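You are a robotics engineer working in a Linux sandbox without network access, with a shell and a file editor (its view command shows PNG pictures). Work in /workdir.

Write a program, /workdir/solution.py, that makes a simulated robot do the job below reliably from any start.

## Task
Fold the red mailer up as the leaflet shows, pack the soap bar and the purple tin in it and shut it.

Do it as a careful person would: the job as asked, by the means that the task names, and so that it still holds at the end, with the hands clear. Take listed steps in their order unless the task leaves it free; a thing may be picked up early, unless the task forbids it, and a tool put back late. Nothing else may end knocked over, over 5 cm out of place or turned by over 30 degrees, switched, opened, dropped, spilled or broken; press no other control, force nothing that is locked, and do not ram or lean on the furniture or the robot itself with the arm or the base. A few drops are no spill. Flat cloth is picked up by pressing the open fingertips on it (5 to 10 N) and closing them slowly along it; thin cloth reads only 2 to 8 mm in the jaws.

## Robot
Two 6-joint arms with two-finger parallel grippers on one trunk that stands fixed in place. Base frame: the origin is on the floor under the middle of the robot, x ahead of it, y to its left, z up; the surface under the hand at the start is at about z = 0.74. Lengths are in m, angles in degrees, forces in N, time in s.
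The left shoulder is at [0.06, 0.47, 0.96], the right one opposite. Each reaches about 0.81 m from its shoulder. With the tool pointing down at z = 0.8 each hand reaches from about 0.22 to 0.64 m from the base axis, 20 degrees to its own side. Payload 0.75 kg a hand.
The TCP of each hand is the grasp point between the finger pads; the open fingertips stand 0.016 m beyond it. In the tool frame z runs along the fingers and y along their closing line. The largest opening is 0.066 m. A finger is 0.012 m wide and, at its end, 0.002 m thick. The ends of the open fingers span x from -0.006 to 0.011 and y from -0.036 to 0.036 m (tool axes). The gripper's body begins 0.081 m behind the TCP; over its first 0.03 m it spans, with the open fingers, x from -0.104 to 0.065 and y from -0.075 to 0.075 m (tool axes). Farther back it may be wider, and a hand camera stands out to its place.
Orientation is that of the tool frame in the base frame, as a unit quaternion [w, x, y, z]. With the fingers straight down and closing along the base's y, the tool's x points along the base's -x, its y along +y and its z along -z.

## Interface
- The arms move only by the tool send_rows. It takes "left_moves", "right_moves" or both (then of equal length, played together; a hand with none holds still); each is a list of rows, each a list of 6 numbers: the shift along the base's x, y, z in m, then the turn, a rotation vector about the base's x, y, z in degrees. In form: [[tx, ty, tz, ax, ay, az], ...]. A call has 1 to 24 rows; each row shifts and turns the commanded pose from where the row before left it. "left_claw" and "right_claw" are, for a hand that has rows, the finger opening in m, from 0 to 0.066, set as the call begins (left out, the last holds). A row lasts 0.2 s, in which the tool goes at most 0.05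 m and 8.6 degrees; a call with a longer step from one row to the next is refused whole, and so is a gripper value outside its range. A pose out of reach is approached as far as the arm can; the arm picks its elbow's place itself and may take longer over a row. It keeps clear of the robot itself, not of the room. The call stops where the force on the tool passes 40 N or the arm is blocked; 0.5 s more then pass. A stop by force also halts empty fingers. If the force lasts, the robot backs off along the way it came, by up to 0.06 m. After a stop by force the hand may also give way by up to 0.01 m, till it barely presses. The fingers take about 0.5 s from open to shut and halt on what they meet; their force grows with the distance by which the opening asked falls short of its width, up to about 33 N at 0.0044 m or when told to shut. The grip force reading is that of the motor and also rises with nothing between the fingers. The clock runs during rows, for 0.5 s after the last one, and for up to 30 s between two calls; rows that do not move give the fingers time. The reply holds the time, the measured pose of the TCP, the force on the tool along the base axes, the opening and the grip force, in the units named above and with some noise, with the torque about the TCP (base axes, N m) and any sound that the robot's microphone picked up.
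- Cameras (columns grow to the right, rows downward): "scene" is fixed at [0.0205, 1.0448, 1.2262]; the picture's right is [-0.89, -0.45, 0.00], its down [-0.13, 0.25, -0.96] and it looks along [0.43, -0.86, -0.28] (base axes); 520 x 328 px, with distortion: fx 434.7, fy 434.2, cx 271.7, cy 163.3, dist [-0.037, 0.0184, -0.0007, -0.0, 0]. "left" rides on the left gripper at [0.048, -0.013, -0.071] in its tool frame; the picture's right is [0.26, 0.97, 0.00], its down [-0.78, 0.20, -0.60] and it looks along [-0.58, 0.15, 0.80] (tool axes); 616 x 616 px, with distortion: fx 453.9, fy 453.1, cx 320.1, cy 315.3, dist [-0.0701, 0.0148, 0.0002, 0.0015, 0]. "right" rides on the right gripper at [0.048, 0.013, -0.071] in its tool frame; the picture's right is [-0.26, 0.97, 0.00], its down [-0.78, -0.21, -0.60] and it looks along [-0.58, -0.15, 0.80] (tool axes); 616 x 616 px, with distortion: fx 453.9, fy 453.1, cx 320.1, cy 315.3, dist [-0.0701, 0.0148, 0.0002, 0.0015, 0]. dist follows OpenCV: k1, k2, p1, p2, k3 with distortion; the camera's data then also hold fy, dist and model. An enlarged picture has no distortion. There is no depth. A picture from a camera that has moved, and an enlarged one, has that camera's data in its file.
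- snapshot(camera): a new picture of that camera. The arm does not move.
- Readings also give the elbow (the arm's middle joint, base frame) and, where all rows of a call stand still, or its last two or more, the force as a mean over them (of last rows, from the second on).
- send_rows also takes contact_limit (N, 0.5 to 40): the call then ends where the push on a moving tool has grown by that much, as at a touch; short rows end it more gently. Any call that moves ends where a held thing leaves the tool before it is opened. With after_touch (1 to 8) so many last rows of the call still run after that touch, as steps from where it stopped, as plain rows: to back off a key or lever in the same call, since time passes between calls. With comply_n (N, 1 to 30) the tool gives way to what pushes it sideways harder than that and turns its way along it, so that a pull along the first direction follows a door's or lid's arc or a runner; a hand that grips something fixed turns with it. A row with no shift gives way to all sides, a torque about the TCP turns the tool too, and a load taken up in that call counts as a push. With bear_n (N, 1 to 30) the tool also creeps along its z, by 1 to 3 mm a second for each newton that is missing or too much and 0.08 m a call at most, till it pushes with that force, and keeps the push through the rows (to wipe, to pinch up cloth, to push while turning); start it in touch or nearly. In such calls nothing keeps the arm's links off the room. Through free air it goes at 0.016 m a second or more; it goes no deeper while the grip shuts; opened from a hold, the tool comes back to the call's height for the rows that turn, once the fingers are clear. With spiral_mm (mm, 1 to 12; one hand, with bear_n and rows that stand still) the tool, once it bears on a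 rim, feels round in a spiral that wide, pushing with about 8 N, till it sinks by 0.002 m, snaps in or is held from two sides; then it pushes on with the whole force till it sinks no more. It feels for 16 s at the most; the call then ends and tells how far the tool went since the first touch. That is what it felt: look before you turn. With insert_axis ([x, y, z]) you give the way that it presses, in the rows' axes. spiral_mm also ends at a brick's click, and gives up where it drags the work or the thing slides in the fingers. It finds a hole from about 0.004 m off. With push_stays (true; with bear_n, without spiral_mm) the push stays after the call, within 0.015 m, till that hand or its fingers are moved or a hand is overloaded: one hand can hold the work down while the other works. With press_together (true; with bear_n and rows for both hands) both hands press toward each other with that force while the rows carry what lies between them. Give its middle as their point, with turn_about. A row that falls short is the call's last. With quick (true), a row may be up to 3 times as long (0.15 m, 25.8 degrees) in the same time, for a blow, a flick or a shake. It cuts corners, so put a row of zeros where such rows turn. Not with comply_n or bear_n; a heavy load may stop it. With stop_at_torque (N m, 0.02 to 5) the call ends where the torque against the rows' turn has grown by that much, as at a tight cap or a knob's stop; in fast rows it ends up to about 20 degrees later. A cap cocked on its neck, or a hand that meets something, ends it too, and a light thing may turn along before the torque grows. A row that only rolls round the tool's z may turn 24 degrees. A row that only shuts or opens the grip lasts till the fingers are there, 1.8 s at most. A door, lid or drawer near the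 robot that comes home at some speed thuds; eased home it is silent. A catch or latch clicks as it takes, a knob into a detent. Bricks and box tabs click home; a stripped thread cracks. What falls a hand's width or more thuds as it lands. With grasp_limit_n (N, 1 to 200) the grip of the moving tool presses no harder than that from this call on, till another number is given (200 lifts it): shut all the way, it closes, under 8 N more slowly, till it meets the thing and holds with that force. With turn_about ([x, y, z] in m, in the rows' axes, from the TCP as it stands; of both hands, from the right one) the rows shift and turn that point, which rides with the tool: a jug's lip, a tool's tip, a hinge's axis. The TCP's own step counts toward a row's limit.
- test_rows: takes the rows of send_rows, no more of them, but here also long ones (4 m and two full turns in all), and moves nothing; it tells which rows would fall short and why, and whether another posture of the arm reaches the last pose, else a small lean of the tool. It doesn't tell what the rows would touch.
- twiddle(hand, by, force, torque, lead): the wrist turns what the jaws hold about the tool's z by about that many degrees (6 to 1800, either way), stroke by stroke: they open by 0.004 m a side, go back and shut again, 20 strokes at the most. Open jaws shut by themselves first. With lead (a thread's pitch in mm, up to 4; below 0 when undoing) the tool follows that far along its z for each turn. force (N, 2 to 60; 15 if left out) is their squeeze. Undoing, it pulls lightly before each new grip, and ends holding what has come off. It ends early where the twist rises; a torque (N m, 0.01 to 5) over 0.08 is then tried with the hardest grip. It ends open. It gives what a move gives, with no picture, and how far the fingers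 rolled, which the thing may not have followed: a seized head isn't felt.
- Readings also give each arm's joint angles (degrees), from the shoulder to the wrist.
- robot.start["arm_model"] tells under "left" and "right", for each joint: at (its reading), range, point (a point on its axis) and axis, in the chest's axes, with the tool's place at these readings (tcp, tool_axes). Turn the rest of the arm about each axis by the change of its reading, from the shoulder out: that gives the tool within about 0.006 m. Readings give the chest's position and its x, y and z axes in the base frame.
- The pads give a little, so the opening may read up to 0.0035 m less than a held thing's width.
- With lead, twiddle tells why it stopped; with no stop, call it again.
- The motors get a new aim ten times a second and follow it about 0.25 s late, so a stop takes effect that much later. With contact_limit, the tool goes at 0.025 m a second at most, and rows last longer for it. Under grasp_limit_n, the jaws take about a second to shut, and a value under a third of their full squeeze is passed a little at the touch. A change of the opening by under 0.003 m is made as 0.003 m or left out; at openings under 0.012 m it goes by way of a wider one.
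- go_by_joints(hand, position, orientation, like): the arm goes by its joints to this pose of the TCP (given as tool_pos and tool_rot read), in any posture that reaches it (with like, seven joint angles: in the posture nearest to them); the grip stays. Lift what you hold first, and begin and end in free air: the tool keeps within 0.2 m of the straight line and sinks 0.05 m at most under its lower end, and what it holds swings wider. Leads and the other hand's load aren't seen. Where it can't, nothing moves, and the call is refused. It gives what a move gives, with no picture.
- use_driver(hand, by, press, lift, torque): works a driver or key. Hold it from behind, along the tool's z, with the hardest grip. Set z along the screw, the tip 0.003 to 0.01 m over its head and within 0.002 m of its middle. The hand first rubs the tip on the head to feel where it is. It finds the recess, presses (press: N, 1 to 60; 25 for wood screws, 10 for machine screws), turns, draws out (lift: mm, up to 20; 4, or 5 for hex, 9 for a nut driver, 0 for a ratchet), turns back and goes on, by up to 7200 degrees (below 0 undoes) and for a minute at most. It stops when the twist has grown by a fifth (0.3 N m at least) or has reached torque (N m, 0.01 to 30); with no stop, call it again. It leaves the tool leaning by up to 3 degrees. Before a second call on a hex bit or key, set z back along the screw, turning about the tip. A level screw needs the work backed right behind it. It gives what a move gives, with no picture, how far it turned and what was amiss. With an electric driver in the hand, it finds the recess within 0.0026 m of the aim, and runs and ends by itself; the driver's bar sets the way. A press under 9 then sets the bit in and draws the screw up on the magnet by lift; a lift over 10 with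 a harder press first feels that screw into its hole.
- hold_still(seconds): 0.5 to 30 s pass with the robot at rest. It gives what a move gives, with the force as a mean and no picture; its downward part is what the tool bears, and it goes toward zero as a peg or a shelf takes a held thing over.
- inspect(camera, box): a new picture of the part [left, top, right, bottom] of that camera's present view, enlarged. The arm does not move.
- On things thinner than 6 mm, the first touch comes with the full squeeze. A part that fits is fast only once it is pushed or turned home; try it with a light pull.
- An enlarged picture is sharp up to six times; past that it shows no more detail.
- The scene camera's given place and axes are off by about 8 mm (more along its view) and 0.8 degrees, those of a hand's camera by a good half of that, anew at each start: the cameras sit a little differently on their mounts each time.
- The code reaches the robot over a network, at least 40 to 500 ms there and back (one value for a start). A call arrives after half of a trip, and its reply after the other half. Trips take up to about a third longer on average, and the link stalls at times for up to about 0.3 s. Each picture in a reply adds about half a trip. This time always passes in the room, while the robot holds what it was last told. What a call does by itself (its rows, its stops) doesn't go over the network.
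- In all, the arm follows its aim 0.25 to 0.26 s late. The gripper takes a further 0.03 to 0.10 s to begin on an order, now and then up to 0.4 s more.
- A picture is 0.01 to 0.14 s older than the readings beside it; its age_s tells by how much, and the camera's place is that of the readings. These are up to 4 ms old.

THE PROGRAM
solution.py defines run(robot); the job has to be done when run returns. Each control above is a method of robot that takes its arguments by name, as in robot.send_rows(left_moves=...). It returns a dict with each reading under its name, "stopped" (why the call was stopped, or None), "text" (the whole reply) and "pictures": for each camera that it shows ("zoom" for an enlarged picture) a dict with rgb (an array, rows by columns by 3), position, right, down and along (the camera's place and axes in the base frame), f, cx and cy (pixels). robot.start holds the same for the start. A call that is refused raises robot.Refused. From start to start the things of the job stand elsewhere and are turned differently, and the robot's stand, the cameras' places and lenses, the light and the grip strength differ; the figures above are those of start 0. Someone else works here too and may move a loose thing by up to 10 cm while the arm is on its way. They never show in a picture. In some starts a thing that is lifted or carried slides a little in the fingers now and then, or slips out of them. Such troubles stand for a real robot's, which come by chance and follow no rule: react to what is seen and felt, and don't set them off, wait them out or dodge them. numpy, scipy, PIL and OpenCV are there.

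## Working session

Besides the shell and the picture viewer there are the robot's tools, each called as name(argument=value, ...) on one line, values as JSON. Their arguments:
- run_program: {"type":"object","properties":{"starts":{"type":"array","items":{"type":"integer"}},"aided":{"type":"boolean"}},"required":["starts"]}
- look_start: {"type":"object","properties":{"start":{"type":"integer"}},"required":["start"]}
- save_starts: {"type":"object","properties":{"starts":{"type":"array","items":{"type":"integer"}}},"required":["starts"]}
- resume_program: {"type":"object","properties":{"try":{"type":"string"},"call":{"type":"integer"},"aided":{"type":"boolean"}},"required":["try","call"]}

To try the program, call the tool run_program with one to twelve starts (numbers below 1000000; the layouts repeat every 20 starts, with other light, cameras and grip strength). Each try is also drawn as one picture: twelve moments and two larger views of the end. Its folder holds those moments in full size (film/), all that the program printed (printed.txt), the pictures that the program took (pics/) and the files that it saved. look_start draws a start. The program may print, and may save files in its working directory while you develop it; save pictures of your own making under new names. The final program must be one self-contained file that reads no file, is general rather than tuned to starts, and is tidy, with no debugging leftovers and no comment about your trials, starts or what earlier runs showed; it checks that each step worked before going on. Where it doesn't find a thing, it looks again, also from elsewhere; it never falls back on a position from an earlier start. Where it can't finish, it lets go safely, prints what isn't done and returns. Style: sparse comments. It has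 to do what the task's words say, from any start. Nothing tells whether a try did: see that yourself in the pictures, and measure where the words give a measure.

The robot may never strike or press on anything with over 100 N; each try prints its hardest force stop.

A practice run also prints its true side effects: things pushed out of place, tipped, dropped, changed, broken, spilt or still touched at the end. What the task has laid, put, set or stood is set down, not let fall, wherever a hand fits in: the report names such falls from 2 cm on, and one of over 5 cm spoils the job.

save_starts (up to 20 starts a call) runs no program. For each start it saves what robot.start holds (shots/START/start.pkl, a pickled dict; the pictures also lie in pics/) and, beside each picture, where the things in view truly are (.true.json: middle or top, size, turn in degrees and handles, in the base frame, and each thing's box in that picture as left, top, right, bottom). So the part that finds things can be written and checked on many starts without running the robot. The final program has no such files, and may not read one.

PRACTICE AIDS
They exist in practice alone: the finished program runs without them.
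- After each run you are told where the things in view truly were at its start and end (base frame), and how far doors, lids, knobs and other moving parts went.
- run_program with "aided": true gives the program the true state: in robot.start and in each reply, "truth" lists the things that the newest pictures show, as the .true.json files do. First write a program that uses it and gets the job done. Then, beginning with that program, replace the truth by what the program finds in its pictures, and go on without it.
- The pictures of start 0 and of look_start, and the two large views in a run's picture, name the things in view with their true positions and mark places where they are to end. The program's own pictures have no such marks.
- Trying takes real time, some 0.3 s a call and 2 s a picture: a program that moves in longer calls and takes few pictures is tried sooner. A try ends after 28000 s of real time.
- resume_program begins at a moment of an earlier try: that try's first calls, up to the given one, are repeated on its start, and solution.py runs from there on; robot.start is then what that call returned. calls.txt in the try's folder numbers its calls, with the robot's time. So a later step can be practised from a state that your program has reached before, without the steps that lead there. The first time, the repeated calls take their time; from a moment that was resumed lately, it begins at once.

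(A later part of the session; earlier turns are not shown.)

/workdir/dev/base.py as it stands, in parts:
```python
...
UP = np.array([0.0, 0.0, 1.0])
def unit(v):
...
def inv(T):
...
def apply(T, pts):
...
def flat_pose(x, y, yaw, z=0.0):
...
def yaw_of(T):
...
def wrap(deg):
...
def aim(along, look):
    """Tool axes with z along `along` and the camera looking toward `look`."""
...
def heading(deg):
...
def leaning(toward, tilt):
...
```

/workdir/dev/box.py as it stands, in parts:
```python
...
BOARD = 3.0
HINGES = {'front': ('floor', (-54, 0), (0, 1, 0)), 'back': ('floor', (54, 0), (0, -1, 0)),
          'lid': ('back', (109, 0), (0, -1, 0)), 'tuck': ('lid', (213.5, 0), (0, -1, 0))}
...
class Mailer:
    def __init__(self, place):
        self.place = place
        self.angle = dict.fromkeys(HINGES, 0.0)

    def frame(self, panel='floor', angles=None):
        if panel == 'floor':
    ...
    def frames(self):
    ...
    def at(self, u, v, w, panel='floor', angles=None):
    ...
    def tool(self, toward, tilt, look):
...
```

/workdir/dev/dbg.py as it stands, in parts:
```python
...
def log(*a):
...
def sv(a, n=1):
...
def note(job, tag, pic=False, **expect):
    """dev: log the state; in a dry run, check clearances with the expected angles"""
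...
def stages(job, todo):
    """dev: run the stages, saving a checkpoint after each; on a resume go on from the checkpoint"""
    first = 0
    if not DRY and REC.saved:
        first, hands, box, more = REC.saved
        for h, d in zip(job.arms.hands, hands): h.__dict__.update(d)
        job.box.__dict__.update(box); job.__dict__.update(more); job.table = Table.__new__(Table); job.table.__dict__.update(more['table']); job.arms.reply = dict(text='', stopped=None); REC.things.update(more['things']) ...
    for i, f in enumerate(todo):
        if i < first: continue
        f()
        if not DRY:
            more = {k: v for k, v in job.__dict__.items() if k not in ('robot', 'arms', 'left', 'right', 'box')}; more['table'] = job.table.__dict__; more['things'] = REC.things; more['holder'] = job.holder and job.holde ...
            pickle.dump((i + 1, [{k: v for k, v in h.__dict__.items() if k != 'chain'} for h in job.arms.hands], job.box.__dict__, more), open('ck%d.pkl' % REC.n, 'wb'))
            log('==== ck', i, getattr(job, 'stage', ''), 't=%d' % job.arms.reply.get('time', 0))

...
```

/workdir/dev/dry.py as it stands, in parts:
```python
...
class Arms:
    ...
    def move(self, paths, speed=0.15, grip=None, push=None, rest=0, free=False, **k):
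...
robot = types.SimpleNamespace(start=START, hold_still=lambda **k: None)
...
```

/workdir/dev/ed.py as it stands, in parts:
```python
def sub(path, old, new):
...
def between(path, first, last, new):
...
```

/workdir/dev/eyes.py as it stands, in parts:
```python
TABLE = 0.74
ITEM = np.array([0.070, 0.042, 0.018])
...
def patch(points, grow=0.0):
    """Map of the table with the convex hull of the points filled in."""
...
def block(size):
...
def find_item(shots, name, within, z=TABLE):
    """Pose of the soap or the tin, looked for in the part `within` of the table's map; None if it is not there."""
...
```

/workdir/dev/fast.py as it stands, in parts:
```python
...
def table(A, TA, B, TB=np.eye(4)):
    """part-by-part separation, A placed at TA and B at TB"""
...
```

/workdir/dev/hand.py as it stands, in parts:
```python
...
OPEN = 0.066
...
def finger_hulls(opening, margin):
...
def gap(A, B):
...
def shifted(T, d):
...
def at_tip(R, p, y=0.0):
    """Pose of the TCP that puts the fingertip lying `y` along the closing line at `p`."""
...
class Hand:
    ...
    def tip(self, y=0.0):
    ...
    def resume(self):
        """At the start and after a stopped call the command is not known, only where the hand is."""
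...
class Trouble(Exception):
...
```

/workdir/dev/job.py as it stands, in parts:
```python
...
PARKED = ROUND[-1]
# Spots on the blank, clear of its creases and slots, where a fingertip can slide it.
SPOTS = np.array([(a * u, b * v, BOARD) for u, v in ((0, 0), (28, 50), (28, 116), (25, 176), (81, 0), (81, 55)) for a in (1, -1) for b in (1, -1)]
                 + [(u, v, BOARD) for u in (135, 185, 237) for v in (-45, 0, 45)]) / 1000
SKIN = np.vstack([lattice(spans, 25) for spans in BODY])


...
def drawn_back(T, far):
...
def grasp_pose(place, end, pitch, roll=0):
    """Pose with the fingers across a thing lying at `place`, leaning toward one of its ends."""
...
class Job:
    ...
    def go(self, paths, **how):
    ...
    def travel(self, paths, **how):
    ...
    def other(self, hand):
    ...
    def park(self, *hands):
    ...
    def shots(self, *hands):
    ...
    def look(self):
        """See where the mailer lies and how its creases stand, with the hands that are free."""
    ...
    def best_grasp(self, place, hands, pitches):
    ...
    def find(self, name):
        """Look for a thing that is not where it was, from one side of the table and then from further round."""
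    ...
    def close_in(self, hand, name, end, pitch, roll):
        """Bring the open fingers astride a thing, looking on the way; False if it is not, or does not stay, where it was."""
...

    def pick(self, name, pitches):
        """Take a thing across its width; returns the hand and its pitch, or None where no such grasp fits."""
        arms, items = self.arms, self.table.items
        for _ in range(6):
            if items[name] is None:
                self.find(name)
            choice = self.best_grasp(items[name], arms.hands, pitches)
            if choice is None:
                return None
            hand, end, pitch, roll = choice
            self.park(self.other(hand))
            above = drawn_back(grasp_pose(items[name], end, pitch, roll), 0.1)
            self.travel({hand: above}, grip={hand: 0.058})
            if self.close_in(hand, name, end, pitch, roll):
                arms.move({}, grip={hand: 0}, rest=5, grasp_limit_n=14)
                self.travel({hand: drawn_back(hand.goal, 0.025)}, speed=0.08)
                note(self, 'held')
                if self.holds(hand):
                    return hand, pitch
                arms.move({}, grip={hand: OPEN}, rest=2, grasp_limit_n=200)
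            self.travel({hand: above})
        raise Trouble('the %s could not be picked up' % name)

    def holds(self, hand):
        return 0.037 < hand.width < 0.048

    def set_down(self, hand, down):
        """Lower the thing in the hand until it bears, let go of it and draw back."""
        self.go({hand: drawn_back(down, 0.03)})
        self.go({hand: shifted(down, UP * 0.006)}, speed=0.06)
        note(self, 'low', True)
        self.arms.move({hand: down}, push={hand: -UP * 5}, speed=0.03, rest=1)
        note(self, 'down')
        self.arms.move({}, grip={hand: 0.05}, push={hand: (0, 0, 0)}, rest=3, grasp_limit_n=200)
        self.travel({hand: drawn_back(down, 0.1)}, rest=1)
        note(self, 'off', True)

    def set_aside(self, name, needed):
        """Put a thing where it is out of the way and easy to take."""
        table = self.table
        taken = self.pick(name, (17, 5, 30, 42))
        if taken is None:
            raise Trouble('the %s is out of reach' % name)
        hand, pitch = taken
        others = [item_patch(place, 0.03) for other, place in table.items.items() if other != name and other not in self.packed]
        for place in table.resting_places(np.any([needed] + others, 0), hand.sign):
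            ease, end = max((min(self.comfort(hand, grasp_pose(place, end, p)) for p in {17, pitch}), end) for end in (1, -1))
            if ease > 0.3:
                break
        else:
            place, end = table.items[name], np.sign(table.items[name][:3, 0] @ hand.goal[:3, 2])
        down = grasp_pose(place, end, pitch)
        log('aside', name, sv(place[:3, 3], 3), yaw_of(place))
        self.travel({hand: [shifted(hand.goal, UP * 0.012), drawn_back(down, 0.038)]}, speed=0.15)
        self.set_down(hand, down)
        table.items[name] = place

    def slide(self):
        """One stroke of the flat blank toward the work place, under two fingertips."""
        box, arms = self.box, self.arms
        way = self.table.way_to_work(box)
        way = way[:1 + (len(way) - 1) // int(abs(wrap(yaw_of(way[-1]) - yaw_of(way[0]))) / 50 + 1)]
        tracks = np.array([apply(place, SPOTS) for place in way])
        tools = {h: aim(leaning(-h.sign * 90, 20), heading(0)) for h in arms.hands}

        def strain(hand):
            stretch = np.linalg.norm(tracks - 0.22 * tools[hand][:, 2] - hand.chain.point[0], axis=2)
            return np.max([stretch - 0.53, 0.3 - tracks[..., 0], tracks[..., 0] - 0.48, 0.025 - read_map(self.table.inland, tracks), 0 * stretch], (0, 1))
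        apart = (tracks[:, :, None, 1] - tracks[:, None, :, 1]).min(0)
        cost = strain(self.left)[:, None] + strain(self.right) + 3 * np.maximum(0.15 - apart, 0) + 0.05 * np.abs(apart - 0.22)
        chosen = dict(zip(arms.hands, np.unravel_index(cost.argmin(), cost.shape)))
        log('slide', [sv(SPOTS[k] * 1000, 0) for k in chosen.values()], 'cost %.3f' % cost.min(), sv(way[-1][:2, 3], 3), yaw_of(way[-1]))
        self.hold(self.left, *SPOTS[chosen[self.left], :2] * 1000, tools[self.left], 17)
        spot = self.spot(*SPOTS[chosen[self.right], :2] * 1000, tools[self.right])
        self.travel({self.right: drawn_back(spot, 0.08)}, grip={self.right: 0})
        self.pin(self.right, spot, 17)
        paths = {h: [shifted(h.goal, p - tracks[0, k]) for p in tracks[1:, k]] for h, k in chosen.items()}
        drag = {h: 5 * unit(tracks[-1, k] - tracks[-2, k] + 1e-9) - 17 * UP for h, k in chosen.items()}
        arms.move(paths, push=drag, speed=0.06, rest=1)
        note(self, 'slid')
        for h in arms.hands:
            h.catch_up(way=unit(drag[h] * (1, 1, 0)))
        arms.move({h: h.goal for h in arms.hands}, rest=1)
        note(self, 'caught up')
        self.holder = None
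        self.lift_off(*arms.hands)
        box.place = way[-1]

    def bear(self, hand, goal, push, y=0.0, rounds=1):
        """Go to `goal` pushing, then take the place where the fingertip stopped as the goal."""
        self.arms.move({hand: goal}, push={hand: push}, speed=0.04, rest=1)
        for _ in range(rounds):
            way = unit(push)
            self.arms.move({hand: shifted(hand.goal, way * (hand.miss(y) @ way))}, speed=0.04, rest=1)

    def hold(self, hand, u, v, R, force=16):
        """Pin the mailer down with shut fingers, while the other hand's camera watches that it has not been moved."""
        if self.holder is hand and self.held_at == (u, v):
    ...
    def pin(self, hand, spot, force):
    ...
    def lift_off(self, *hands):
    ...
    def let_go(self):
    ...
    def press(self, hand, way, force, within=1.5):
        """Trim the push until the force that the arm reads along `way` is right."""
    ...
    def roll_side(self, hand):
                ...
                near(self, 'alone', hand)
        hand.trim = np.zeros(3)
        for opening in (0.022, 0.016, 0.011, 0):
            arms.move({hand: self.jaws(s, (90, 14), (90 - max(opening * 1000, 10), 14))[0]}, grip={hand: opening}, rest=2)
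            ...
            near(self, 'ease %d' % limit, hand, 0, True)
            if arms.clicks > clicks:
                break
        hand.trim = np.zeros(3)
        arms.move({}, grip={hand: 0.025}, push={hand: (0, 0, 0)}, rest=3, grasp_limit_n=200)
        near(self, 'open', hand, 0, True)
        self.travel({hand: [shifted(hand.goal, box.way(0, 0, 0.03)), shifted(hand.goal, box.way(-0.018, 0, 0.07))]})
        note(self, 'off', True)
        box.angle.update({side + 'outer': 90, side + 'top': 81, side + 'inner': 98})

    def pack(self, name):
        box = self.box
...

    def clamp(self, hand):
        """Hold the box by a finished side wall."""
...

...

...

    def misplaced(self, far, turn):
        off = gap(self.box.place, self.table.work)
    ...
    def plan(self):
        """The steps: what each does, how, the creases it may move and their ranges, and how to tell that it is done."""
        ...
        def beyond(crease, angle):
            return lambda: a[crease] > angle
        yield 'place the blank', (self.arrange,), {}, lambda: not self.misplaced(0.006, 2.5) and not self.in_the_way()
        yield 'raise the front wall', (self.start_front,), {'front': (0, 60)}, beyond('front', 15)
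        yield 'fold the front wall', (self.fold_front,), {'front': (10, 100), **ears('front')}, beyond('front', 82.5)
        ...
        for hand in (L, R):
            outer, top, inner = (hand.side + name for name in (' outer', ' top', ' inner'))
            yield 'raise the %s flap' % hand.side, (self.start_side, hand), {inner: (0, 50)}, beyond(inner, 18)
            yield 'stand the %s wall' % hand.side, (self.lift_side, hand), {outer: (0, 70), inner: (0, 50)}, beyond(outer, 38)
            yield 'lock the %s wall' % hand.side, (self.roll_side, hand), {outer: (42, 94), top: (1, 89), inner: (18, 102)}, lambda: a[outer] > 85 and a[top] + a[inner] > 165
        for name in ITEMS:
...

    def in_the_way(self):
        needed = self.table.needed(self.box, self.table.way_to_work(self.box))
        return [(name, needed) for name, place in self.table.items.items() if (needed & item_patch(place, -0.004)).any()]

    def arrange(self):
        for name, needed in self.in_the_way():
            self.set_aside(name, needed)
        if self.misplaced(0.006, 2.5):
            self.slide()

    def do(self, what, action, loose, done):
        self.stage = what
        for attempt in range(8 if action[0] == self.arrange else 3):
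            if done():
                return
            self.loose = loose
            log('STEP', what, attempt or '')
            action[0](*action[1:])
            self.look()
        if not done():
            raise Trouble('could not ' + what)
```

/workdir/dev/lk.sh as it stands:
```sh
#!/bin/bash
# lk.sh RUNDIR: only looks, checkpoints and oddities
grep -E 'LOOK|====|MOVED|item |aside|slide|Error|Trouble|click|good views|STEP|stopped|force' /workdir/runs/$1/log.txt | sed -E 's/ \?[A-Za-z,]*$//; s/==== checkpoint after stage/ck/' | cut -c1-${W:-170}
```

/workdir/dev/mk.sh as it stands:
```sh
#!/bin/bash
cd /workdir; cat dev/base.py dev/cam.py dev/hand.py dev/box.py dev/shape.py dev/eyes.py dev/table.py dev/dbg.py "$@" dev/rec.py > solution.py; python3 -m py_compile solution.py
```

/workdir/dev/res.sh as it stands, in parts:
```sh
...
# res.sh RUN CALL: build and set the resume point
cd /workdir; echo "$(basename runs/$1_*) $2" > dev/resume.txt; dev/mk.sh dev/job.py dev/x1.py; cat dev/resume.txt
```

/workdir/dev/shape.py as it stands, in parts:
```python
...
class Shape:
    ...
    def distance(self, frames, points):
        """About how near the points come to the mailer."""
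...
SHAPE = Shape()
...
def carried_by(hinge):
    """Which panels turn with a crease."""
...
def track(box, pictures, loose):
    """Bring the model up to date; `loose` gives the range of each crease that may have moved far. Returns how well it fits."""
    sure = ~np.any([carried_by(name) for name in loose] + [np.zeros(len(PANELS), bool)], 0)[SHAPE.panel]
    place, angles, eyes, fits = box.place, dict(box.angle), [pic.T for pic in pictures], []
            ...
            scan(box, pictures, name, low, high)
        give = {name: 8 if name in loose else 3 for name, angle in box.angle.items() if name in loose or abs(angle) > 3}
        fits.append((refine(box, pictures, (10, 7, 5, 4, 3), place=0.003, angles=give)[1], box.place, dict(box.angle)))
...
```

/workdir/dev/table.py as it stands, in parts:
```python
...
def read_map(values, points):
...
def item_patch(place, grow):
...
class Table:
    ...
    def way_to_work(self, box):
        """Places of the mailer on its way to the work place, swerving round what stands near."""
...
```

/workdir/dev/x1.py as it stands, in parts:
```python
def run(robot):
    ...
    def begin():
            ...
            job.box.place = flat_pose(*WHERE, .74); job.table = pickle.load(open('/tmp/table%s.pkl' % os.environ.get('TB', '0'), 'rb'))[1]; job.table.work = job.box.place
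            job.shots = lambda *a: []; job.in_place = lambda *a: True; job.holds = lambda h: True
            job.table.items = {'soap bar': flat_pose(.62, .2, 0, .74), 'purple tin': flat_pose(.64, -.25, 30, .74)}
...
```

```bash
cd /workdir
sed -n 1,165p dev/eyes.py; cat dev/ed.py; cat dev/dry.py
```

```text
TABLE = 0.74
ITEM = np.array([0.070, 0.042, 0.018])
CELL, AREA = 0.004, (0.16, 0.76, -0.56, 0.48)


def cells(points):
    """Column and row in the map of the table."""
    return (np.asarray(points)[..., :2] - (AREA[0], AREA[2])) / CELL


def patch(points, grow=0.0):
    """Map of the table with the convex hull of the points filled in."""
    area = np.zeros((round((AREA[3] - AREA[2]) / CELL), round((AREA[1] - AREA[0]) / CELL)), np.uint8)
    cv2.fillConvexPoly(area, cv2.convexHull(np.round(cells(points)).astype(np.int32)), 1)
    return grown(area, grow)


def grown(area, by):
    return cv2.distanceTransform((area == 0).astype(np.uint8), cv2.DIST_L2, 3) * CELL <= by


def block(size):
    return np.array([(x, y, z) for x in (-0.5, 0.5) for y in (-0.5, 0.5) for z in (0, 1)]) * size


class Shot(Picture):
    """A hand camera's picture, placed by the arm's calibration."""

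    def __init__(self, pic, hand):
        super().__init__(pic)
        self.hand, self.q, self.held = hand, hand.q.copy(), inv(hand.read) @ self.read
        self.locate()
        for hull in finger_hulls(hand.width, 2 if hand.mount[:3, 3].any() else 4):
            self.hide(apply(hand.pose(), hull))

    def tints(self):
        r, g, b = np.moveaxis(cv2.GaussianBlur(self.rgb.astype(np.float32), (0, 0), 1.0), -1, 0)
        light = r + g + b + 20
        return (b - r) / light, (2 * g - r - b) / light, light

    def colours(self):
        """Masks of the table and the two things, told by how their tints differ from the table's."""
        blue, green, light = self.tints()
        blue, green = blue - self.hand.tint[0], green - self.hand.tint[1]
        smooth = cv2.morphologyEx(light, cv2.MORPH_GRADIENT, np.ones((3, 3))) < 0.09 * light
        white = self.rgb.min(2) > 222
        return {'table': (blue > -0.065) & (np.abs(green) < 0.05) & (light > 120) & smooth & ~white, 'dark': (light <= 120) & ~self.is_red,
                'soap bar': (blue < -0.07) & (green > -0.09) & (light > 230) & ~self.is_red | white,
                'purple tin': (green < -0.1) & (blue > -0.12) & (light > 70)}

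    def plan(self, mask, z=TABLE):
        return self.from_above(mask * self.open, np.eye(4), AREA, CELL, z)

    def shows(self, area, z):
        """The pixels that look at this part of the table's map."""
        rows, columns = self.open.shape
        px = np.stack(np.meshgrid(np.arange(2, columns, 4), np.arange(2, rows, 4)), -1)
        at = cells(self.on_level(px, z)).reshape(px.shape).astype(np.float32)
        return cv2.resize(cv2.remap(area.astype(np.uint8), at, None, cv2.INTER_NEAREST), (columns, rows))

    def locate(self):
        self.T = self.hand.chain.frames(self.q + self.hand.offset)[0] @ self.held @ self.hand.mount


def adjust(box, fits, hands):
    """Find the joints' offsets, the cameras' mounts and the blank's place that agree with all fitted views."""
    spread = np.r_[np.tile(np.r_[np.radians([3] * 6), [0.004] * 3, np.radians([0.5] * 3)], 2), 0.05, 0.05, 0.2]
    for _ in range(5):
        known = np.concatenate([np.r_[np.radians(h.offset), gap(np.eye(4), h.mount)] for h in hands] + [np.zeros(3)])
        A, b = np.diag(spread ** -2), -known / spread ** 2
        for shot, (seen, told) in fits.items():
            shot.locate()
            T, moves = shot.hand.chain.jacobian(shot.q + shot.hand.offset)
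            moves[:3] += np.cross(moves[3:].T, shot.T[:3, 3] - T[:3, 3]).T
            J, k = np.zeros((6, 27)), 12 * hands.index(shot.hand)
            J[:, k:k + 6], J[:, k + 6:k + 12] = moves, np.kron(np.eye(2), shot.T[:3, :3])
            J[:2, 24:26], J[:, 26] = -np.eye(2), -np.r_[np.cross(UP, shot.T[:3, 3] - box.place[:3, 3]), UP]
            W = np.linalg.inv(2 * np.linalg.inv(told + np.eye(6)) + moves @ moves.T * 8e-7 + np.eye(6) * 6e-8)
            e = gap(shot.T, box.place @ seen)
            W = W / np.sqrt(1 + e @ W @ e / 20)
            A, b = A + J.T @ W @ J, b + J.T @ W @ e
        step = np.linalg.solve(A, b)
        for h, d in zip(hands, step[:24].reshape(2, 12)):
            h.offset, h.mount = h.offset + np.degrees(d[:6]), moved(h.mount, d[6:])
        box.place = moved(box.place, np.r_[step[24:26], 0, 0, 0, step[26]])


def calibrate(box, shots, hands):
    """Calibrate the arms on their views of the flat blank; returns the views that fit."""
    fits = {}
    for shot in shots * 2:
        if shot in fits:
            continue
        shot.locate()
        if not any(other.hand is shot.hand for other in fits):
            there = Mailer(box.place)
            search(there, [shot], 0.025, 0)
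            shot.T = box.place @ inv(there.place) @ shot.T
        told, share, count = refine(box, [shot], (36, 28, 20, 12, 8, 5, 3, 3), camera=(0.01, 3))
        if share > 0.5 and count > 60:
            fits[shot] = inv(box.place) @ shot.T, told[3:, 3:]
            adjust(box, fits, hands)
    for shot in shots:
        shot.locate()
    return list(fits)


def footprint(box, grow=0.0):
    return grown(sum(patch(apply(T, corners)) for T, corners in zip(box.frames(), SHAPE.corners)), grow)


def learn_tint(box, shots, hand):
    ring = footprint(box, 0.06) & ~footprint(box, 0.015)
    seen = [[shot.plan(tint)[ring & (shot.plan(1) > 0.99)] for tint in shot.tints()[:2]] for shot in shots if shot.hand is hand]
    hand.tint = [np.percentile(np.concatenate(values), 60) for values in zip(*seen)]


def share_of_views(shots, colour, z):
    masks = [shot.colours() for shot in shots]
    return sum(shot.plan(m[colour], z) for shot, m in zip(shots, masks)) / np.maximum(sum(shot.plan(~m['dark'], z) for shot, m in zip(shots, masks)), 0.5)


def find_item(shots, name, within, z=TABLE):
    """Pose of the soap or the tin, looked for in the part `within` of the table's map; None if it is not there."""
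    votes = []
    for shot in shots:
        masks = shot.colours()
        own = cv2.morphologyEx(masks[name].astype(np.uint8), cv2.MORPH_CLOSE, np.ones((7, 7))) > 0
        votes.append(np.where(own, shot.shows(grown(within, 0.008), z + 0.012), np.where(masks['table'] | shot.is_red, -1, -0.1)) * shot.open)

    def cover(place, size=ITEM):
        corners, score, area, whole = apply(flat_pose(*place, z), block(size)), 0, 1e-6, 0
        for shot, vote in zip(shots, votes):
            depth = apply(inv(shot.T), corners)[:, 2].min()
            px = cv2.convexHull(shot.project(corners).astype(np.float32))[:, 0]
            low, high = np.maximum(px.min(0).astype(int), 0), np.minimum(px.max(0).astype(int) + 2, vote.shape[::-1])
            if depth > 0.04 and (high > low).all():
                inside = cv2.fillConvexPoly(np.zeros((high - low)[::-1], np.uint8), np.round((px - low) * 16).astype(np.int32), 1, shift=4) > 0
                window = np.s_[low[1]:high[1], low[0]:high[0]]
                shown = shot.open[window][inside].sum()
                score, area, whole = score + vote[window][inside].sum(), area + shown, max(whole, shown / cv2.contourArea(px))
        return score, area, whole

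    seen = share_of_views(shots, name, z + 0.014).astype(np.float32)
    blob = (2 * cv2.GaussianBlur(seen, (0, 0), 0.014 / CELL) - 2 * cv2.GaussianBlur(seen, (0, 0), 0.04 / CELL)) * within
    found = []
    for _ in range(3):
        row, column = np.unravel_index(blob.argmax(), blob.shape)
        if blob[row, column] < 0.3:
            break
        cv2.circle(blob, (int(column), int(row)), int(0.05 / CELL), 0, -1)
        place = max((np.array([AREA[0] + column * CELL, AREA[2] + row * CELL, yaw]) for yaw in range(0, 180, 15)), key=lambda p: cover(p)[0])
        for step in np.repeat([0.006, 0.003, 0.0015, 0.0007], 3):
            tries = place + np.vstack([np.zeros(3), np.eye(3), -np.eye(3)]) * (step, step, step * 1500)
            place = max(tries, key=lambda p: cover(p)[0])
        (score, area, whole), (wide, more, _) = cover(place), cover(place, ITEM + (0.024, 0.024, 0))
        if whole > 0.8 and score > 0.55 * area and wide - score < -0.2 * (more - area):
            found.append((score / area - (wide - score) / (more - area), flat_pose(*place, z)))
    return max(found, key=lambda f: f[0])[1] if found else None
def sub(path, old, new):
    s = open(path).read(); assert s.count(old) == 1, (path, s.count(old), old); open(path, 'w').write(s.replace(old, new))
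def between(path, first, last, new):
    s = open(path).read(); a = s.index(first); b = s.index(last, a) if last else len(s); open(path, 'w').write(s[:a] + new + s[b:])
# dry run: python3 dev/dry.py files... ; checks reach and clearances between notes
import sys, os, types
exec(open('/workdir/dev/geom.py').read())
os.chdir('/tmp')
for f in ['dev/box.py', 'dev/shape.py', 'dev/eyes.py', 'dev/table.py', 'dev/dbg.py'] + [a for a in sys.argv[1:] if a.endswith('.py')]: exec(open('/workdir/' + f).read())
ONLY = [a for a in sys.argv[1:] if not a.endswith('.py') and not a.isdigit()]; FROM = max([int(a) for a in sys.argv[1:] if a.isdigit()] + [0]); STAGE = 0
DRY = True; Job.press = lambda *a, **k: None; Hand.catch_up = lambda *a, **k: None; IMG = []
LONG = {v: k for k, v in SHORT.items()}
def log(*a):
    if a[0] == 'STEP' and STAGE >= FROM and STAGE <= UPTO: print('--', STAGE, *a[1:])
UPTO = int(os.environ.get('UPTO', 99))
def state(*a, **k): pass
def zoom(*a, **k): pass
def show(*a, **k): pass
def stages(job, todo):
    global STAGE
    for STAGE, f in enumerate(todo):
        if STAGE <= UPTO: f()
class Arms:
    _c = 0
    @property
    def clicks(self):
        Arms._c += 1; return Arms._c
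    def __init__(self, robot):
        self.robot = robot
        self.left, self.right = (Hand(robot.start, s) for s in SIDES); self.hands = (self.left, self.right); self.trace = []; self.was = {}; self.reply = {}
    def move(self, paths, speed=0.15, grip=None, push=None, rest=0, free=False, **k):
        paths = {h: [h.goal] + (p if isinstance(p, list) else [p]) for h, p in paths.items()}
        for h, w in (grip or {}).items(): h.opening = h.width = w
        marks = {h: np.cumsum([0] + [max(np.linalg.norm(gap(a, b)[:3]) / .015, np.degrees(np.linalg.norm(gap(a, b)[3:])) / 6, 1e-6) for a, b in zip(p, p[1:])]) for h, p in paths.items()}
        n = int(np.ceil(max([m[-1] for m in marks.values()] + [1])))
        for t in np.arange(1, n + 1) / n:
            for h, p in paths.items():
                s = np.interp(t * marks[h][-1], marks[h], np.arange(len(p))); i = min(int(s), len(p) - 2)
                h.goal = blend(p[i], p[i + 1], s - i)
                q, h.short = h.chain.solve(h.goal, h.q_goal + h.offset); h.dq = np.abs(q - h.offset - h.q_goal).max(); h.q = h.q_goal = q - h.offset
            self.trace.append({h.side: (h.goal, h.opening, h.q + h.offset, getattr(h, 'short', 0), getattr(h, 'dq', 0), h in paths) for h in self.hands})
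        return True
    def settle(self, *a, **k): pass
    def wait(self, *a, **k): pass
    def take(self, *a): pass
    def check(self, tag, expect, pic):
        box = JOB.box; now = {SHORT[k]: v for k, v in box.angle.items()}; now.update({k: v for k, v in self.was.items() if k in expect}); end = dict(now, **expect)
        tr, self.trace = self.trace, []; self.was.update(expect)
        for k, v in expect.items(): box.angle[LONG[k]] = v
        if not tr or STAGE < FROM or (ONLY and not any(str(tag).startswith(o) for o in ONLY)): return
        worst = {}; FING = {}
        def low(k, c):
            if k not in worst or c[0] < worst[k][0]: worst[k] = c
        for i, st in enumerate(tr):
            t = (i + 1) / len(tr); a = {k: now[k] + (end[k] - now[k]) * t for k in now}; bp = box_parts(box.place, a); P = {}
            for s, (T, w, q, miss, dq, moved) in st.items():
                P[s] = hand_parts(T, w, s, q)[0]; c = s[0]
                fing = {k: v for k, v in P[s].items() if k[:2] in ('f+', 'f-')}
                low(c + ' body', clear({k: v for k, v in P[s].items() if k not in fing}, bp, far=.03) + ('%.1f' % t,))
                for y in bp:
                    if y == 'floor' or (y[1:] == 'O' and a[y] == 0) or y[1:] in ('t1', 't2'): continue
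                    d = clear(fing, {y: bp[y]}, far=.006)
                    if d[1]: FING[c] = dict(FING.get(c, {}), **{y: min(d[0], FING.get(c, {}).get(y, 1))})
                z, k = min((v[:, 2].min() - .74, k) for k, v in P[s].items() if k[:2] not in ('f+', 'f-')); low(c + ' table', (min(z, .03), k, '', '%.1f' % t))
                low(c + ' plat', clear(P[s], {'p': boxpts((-.2, .165), (-.38, .38), (.6, .85))}, far=.03) + ('%.1f' % t,))
                if miss > .001: low(c + ' MISS', (-miss, '', '', '%.1f' % t))
                if abs(q[4]) < 15: low(c + ' q5', (abs(q[4]) / 1000, '', '', '%.1f' % t))
                if dq > 15: low(c + ' dq', (-dq / 1000, '', '', '%.1f' % t))
                m = np.minimum(q - CH[s].range[:, 0], CH[s].range[:, 1] - q); m[2] -= 15
                if m.min() < 6: low(c + ' lim', (m.min() / 1000, 'q%d' % (m.argmin() + 1), '', '%.1f' % t))
            low('hands', clear(P['left'], P['right'], far=.03) + ('%.1f' % t,))
        print('%-10s' % str(tag), *['%s[%s]' % (c, ' '.join('%s%+.0f' % (y, d * 1000) for y, d in v.items())) for c, v in FING.items()], '; '.join('%s %.0f %s-%s@%s' % (k, c[0] * 1000, c[1], c[2], c[3]) for k, c in worst.items() if c[0] < .0299), '| q', *[np.round(st[s][2]).astype(int).tolist() for s in SIDES if st[s][5]])
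        if pic: IMG.extend(scene(box.place, end, {s: st[s][:2] for s in SIDES}, str(tag), size=(400, 300), span=.55, views=VIEWS))
VIEWS = ((-.7, -.5, .45), (0, -1, .02), (-1, 0, .02), (0, 0, 1))
robot = types.SimpleNamespace(start=START, hold_still=lambda **k: None)
run(robot)
if IMG: save(IMG, len(VIEWS))
```

```bash
cd /workdir; cat > /tmp/e1.py <<'E'
import sys; sys.path.insert(0, 'dev')
from ed import sub, between
J = 'dev/job.py'
between(J, "# Spots on the blank, clear", "SKIN = ", '''# Spots on the blank, clear of its creases and slots, where a fingertip can slide it.
SPOTS = ([('floor', u, v) for u in (-28, 0, 28) for v in (-50, 0, 50)]
         + [(wall, u, v) for wall, u in (('front', -81), ('back', 81), ('lid', 135), ('lid', 185), ('tuck', 237)) for v in (-50, 0, 50)]
         + [(side + wall, u, s * v) for side, s in (('left', 1), ('right', -1)) for wall, v in ((' outer', 120), (' inner', 180)) for u in (-25, 0, 25)])
''')
between(J, "    def slide(self):", "    def bear(", '''    def slide(self):
        """One stroke of the mailer toward the work place, under two fingertips."""
        box, arms = self.box, self.arms
        way = self.table.way_to_work(box)
        way = way[:1 + (len(way) - 1) // int(abs(wrap(yaw_of(way[-1]) - yaw_of(way[0]))) / 50 + 1)]
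        spots = np.array([(u, v, BOARD) for panel, u, v in SPOTS if box.frame(panel)[2, 2] > 0.998])
        tracks = np.array([apply(place, spots / 1000) for place in way])
        tools = {h: aim(leaning(-h.sign * 90, 20), heading(0)) for h in arms.hands}
        knuckles = np.vstack([hull[hull[:, 2] < 0] for hull in finger_hulls(0, 0)] + [SKIN])

        def strain(hand):
            stretch = np.linalg.norm(tracks - 0.22 * tools[hand][:, 2] - hand.chain.point[0], axis=2)
            room = np.array([SHAPE.distance(box.frames(), apply(at_tip(tools[hand], p), knuckles)) for p in tracks[0]])
            worst = np.max([stretch - 0.53, 0.3 - tracks[..., 0], tracks[..., 0] - 0.48, 0.025 - read_map(self.table.inland, tracks), 0 * stretch], (0, 1))
            return worst + 10 * np.maximum(0.008 - room, 0)
        apart = (tracks[:, :, None, 1] - tracks[:, None, :, 1]).min(0)
        cost = strain(self.left)[:, None] + strain(self.right) + 3 * np.maximum(0.15 - apart, 0) + 0.08 * np.abs(apart - 0.33)
        chosen = dict(zip(arms.hands, np.unravel_index(cost.argmin(), cost.shape)))
        log('slide', [sv(spots[k], 0) for k in chosen.values()], 'cost %.3f' % cost.min(), sv(way[-1][:2, 3], 3), '%.1f' % yaw_of(way[-1]))
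        self.hold(self.left, *spots[chosen[self.left], :2], tools[self.left], 17)
        spot = self.spot(*spots[chosen[self.right], :2], tools[self.right])
        self.travel({self.right: drawn_back(spot, 0.08)}, grip={self.right: 0})
        self.pin(self.right, spot, 17)
        paths, pushes = {}, {}
        for h, k in chosen.items():
            self.press(h, -UP, 19, 3)
            line, onward = tracks[1:, k] - tracks[0, k], unit(tracks[-1, k] - tracks[-2, k] + 1e-9)
            # The fingertips creep on the card, so they go a little farther than it should.
            line = np.vstack([line, line[-1] + onward * min(0.15 * np.linalg.norm(line[-1]) + 0.001, 0.012)])
            paths[h], pushes[h] = [shifted(h.goal, d) for d in line], h.push + 5 * onward
        arms.move(paths, push=pushes, speed=0.06, rest=1)
        note(self, 'slid')
        self.holder = None
        self.lift_off(*arms.hands)
        box.place = way[-1]

    def drag(self):
        """Take the box back to the work place by a finished wall."""
        hand = self.holder if self.holder and self.held_at == 'wall' else self.left
        self.clamp(hand)
        self.go({hand: self.table.work @ inv(self.box.place) @ hand.goal}, speed=0.05)
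        self.box.place = self.table.work

''')
between(J, "    def pick(self, name, pitches):", "    def holds(", '''    def pick(self, name, pitches):
        """Take a thing across its width; returns the hand and its pitch, or None where no such grasp fits."""
        arms, items = self.arms, self.table.items
        self.let_go()
        for _ in range(6):
            if items[name] is None:
                self.find(name)
            choice = self.best_grasp(items[name], arms.hands, pitches)
            if choice is None:
                return None
            hand, end, pitch, roll = choice
            self.park(self.other(hand))
            above = drawn_back(grasp_pose(items[name], end, pitch, roll), 0.1)
            self.travel({hand: above}, grip={hand: 0.058})
            if self.close_in(hand, name, end, pitch, roll):
                arms.move({}, grip={hand: 0}, rest=5, grasp_limit_n=18)
                self.travel({hand: drawn_back(hand.goal, 0.02)}, speed=0.08)
                note(self, 'held')
                if self.holds(hand):
                    return hand, pitch
                arms.move({}, grip={hand: OPEN}, rest=2, grasp_limit_n=200)
            self.travel({hand: above})
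        raise Trouble('the %s could not be picked up' % name)

''')
between(J, "    def set_down(", "    def set_aside(", '''    def set_down(self, hand, down):
        """Lower the thing in the hand until it bears, let go of it and draw back; False if it was lost before."""
        self.go({hand: drawn_back(down, 0.025)})
        if self.holds(hand):
            self.go({hand: shifted(down, UP * 0.006)}, speed=0.06)
            note(self, 'low', True)
            self.arms.move({hand: down}, push={hand: -UP * 5}, speed=0.03, rest=1)
            note(self, 'down')
        held = self.holds(hand)
        self.arms.move({}, grip={hand: 0.05}, push={hand: (0, 0, 0)}, rest=3, grasp_limit_n=200)
        self.travel({hand: drawn_back(down, 0.1)}, rest=1)
        note(self, 'off', True)
        return held

    def carry(self, hand, name, lane, down):
        """Take the thing in the hand along a lane and set it down; where the lane is blocked, put it back."""
        home, lane = drawn_back(hand.goal, -0.02), [hand.goal] + lane
        try:
            self.travel({hand: lane[1:]}, speed=0.15)
            note(self, 'carried')
            if self.holds(hand) and self.set_down(hand, down):
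                return
        except Stopped:
            if self.holds(hand) and hand.opening == 0:
                nearest = np.argmin([np.linalg.norm(T[:3, 3] - hand.goal[:3, 3]) for T in lane])
                self.travel({hand: lane[nearest::-1]}, speed=0.1)
                self.set_down(hand, home)
            raise
        self.table.items[name] = None
        raise Trouble('the %s slipped out of the fingers' % name)

''')
sub(J, """        self.travel({hand: [shifted(hand.goal, UP * 0.012), drawn_back(down, 0.038)]}, speed=0.15)
        self.set_down(hand, down)
""", """        self.carry(hand, name, [shifted(hand.goal, UP * 0.017), drawn_back(down, 0.038)], down)
""")
sub(J, "if other != name and other not in self.packed]", "if other != name and place is not None]")
between(J, "    def pack(self, name):", "    def clamp(", '''    def over_box(self, u, v, w):
        return at_tip(self.box.tool(0, 17, 180), self.box.at(u, v, w))

    def lies_inside(self, hand, name):
        """Look into the box for a thing, and note where it lies."""
        box, s = self.box, hand.sign
        floor = patch(apply(box.place, block(np.array([0.1, 0.15, 0]))))
        self.travel({hand: self.over_box(-22, s * 27, 106)}, grip={hand: OPEN}, rest=1)
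        seen = find_item(self.shots(hand), name, floor, TABLE + BOARD / 1000)
        log('inside', name, None if seen is None else (sv((inv(box.place) @ seen)[:2, 3] * 1000), yaw_of(inv(box.place) @ seen)))
        if seen is not None:
            self.packed[name] = inv(box.place) @ seen
        return seen is not None

    def free_slot(self, side):
        """Where on the box's floor the next thing has room, or else on top of the first."""
        if not self.packed:
            return side * 27, 0
        first = next(iter(self.packed.values()))
        across = apply(first, block(ITEM))[:, 1] * 1000
        v = min(across.min() - 33, -27) if first[1, 3] > 0 else max(across.max() + 33, 27)
        return (v, 0) if abs(v) < 44 else (np.clip(first[1, 3] * 1000, -27, 27), ITEM[2] * 1000)

    def pack(self, name):
        box, items = self.box, self.table.items
        self.let_go()
        if items[name] is None:
            for hand in self.arms.hands:
                self.park()
                if self.lies_inside(hand, name):
                    return
        taken = self.pick(name, (17,))
        if taken is None:
            return self.set_aside(name, self.table.needed(box, [box.place]))
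        hand, s = taken[0], taken[0].sign
        v, w = self.free_slot(s)
        lane = [self.over_box(*p) for p in ((-5, s * 265, 44), (-12, s * 165, 46), (-14, s * 128, 80), (-11, v, 80))]
        self.carry(hand, name, [shifted(hand.goal, UP * 0.018)] + lane, self.over_box(5, v, w + BOARD + 7))
        items[name] = None
        if not self.lies_inside(hand, name):
            self.packed[name] = flat_pose(0.005, v / 1000, 0)

''')
sub(J, """        box.angle.update({side + 'outer': 90, side + 'top': 81, side + 'inner': 98})
""", """        if arms.clicks > clicks:
            home = {side + 'outer': 90, side + 'top': 81, side + 'inner': 98, side + 'front ear': 90, side + 'back ear': 90}
            box.angle.update(home)
            box.locked |= set(home)
        else:
            box.angle.update({side + 'outer': 55, side + 'top': 48, side + 'inner': 55})
""")
sub('dev/box.py', "        self.angle = dict.fromkeys(HINGES, 0.0)\n", "        self.angle = dict.fromkeys(HINGES, 0.0)\n        self.locked = set()\n")
sub('dev/shape.py', "    sure = ~np.any([carried_by(name) for name in loose]", "    loose = {name: span for name, span in loose.items() if name not in box.locked}\n    sure = ~np.any([carried_by(name) for name in loose]")
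sub('dev/shape.py', "if name in loose or abs(angle) > 3}", "if name in loose or abs(angle) > 3 and name not in box.locked}")
sub(J, "        yield 'place the blank', (self.arrange,), {}, lambda: not self.misplaced(0.006, 2.5) and not self.in_the_way()\n", "")
sub(J, "{inner: (0, 50)}, beyond(inner, 18)", "{inner: (0, 50)}, beyond(inner, 12)")
sub(J, "{outer: (42, 94), top: (1, 89), inner: (18, 102)}, lambda: a[outer] > 85 and a[top] + a[inner] > 165", "{outer: (42, 94)}, lambda: outer in self.box.locked")
sub(J, "outer, top, inner = (hand.side + name for name in (' outer', ' top', ' inner'))", "outer, inner = hand.side + ' outer', hand.side + ' inner'")
between(J, "    def misplaced(", "    def plan(", '''    def astray(self, patience):
        """Whether the mailer lies too far from the work place; half folded it is harder to move."""
        off = gap(self.box.place, self.table.work)
        slack = patience * (2.3 if self.box.angle['front'] > 10 and not self.box.locked else 1)
        return np.linalg.norm(off[:3]) > 0.009 * slack or abs(np.degrees(off[5])) > 3.5 * slack

''')
between(J, "    def in_the_way(", None, '''    def in_the_way(self):
        if 'right outer' in self.box.locked:
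            return None
        needed = self.table.needed(self.box, self.table.way_to_work(self.box))
        return next(((name, needed) for name, place in self.table.items.items() if place is None or (needed & item_patch(place, -0.004)).any()), None)

    def back_off(self):
        """Let go of whatever the fingers have and draw them back, the hand that holds the mailer last."""
        for hand in sorted(self.arms.hands, key=lambda h: h is self.holder):
            hand.trim = np.zeros(3)
            opening = hand.width if hand.width < 0.001 else min(hand.width + 0.016, OPEN)
            try:
                self.arms.move({}, grip={hand: opening}, push={hand: (0, 0, 0)}, rest=2, grasp_limit_n=200)
                if hand.tip()[2] < 0.9:
                    self.travel({hand: drawn_back(hand.goal, 0.07)}, speed=0.1)
            except (Trouble, self.robot.Refused):
                hand.resume()
        self.holder = None

    def do(self, what, action, loose, done):
        """Try a step until a look shows it done; before each try, see that the mailer is in its place and has room."""
        self.stage = what
        tries = 0
        for turn in range(14):
            if done() or tries == 4:
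                break
            try:
                self.loose, blocked = {}, self.in_the_way()
                if blocked:
                    self.set_aside(*blocked)
                elif self.astray(max(1, turn / 5)):
                    self.drag() if self.box.locked else self.slide()
                else:
                    log('STEP', what, tries or '')
                    self.loose, tries = loose, tries + 1
                    action[0](*action[1:])
            except (Trouble, self.robot.Refused) as trouble:
                log('TROUBLE', trouble)
                self.back_off()
            self.look()
        if not done():
            raise Trouble('could not ' + what)
''')
sub('dev/dbg.py', "'t=%d' % job.arms.reply.get('time', 0))", "'t=%d' % job.arms.reply.get('time', 0), 'cpu=%d' % __import__('time').process_time())")
sub('dev/lk.sh', "STEP|stopped|force", "STEP|stopped|force|TROUBLE|inside|drag")
sub('dev/x1.py', "job.shots = lambda *a: [];", "job.lies_inside = lambda *a: False; job.shots = lambda *a: [];")
E
python3 /tmp/e1.py && sed -i 's/^robot = types.SimpleNamespace(start=START, /robot = types.SimpleNamespace(start=START, Refused=KeyError, /; s/    if a\[0\] == .STEP. and/    if a[0] == "TROUBLE": print(*a)\n&/' dev/dry.py && UPTO=19 timeout 550 python3 dev/dry.py dev/job.py dev/x1.py 18 2>&1 | cut -c1-220 | tail -30
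```

```text
-- 18 pack the soap bar 
astride    r body 26 block-tuck@0.0 | q [29, 58, 54, -10, 53, -146]
held        | q [29, 55, 57, -10, 53, -146]
carried     | q [62, 37, 81, -17, 53, -116]
low        l body 20 cam-lid@1.0 | q [60, 45, 80, -19, 47, -115]
down       l body 20 cam-lid@1.0 | q [60, 46, 80, -19, 46, -115]
off        l[lT+5 lI+3] l body 20 cam-lid@0.1 | q [63, 33, 82, -17, 56, -115]
-- 19 pack the purple tin 
astride     | q [17, 58, 56, 13, 52, 161]
held        | q [17, 55, 58, 13, 53, 161]
carried    r body 18 block-rW@0.5; r plat 23 block-p@0.8 | q [63, 39, 77, -19, 60, -101]
low        r body 20 cam-lid@1.0 | q [62, 47, 76, -20, 53, -100]
down       r body 20 cam-lid@1.0 | q [62, 47, 76, -20, 52, -99]
off        r[rT+5 rI+3] r body 20 cam-lid@0.1 | q [65, 36, 77, -18, 63, -100]
end         | q [31, -1, 115, 14, 60, -50]
```

```bash
cd /workdir; UPTO=2 WHERE='(.39,-.03,-30)' timeout 300 python3 dev/dry.py dev/job.py dev/x1.py 1 slid 2>&1 | cut -c1-200 | tail -5; dev/mk.sh dev/job.py dev/x1.py
```

```text
-- 1 raise the front wall 
-- 2 fold the front wall 
```

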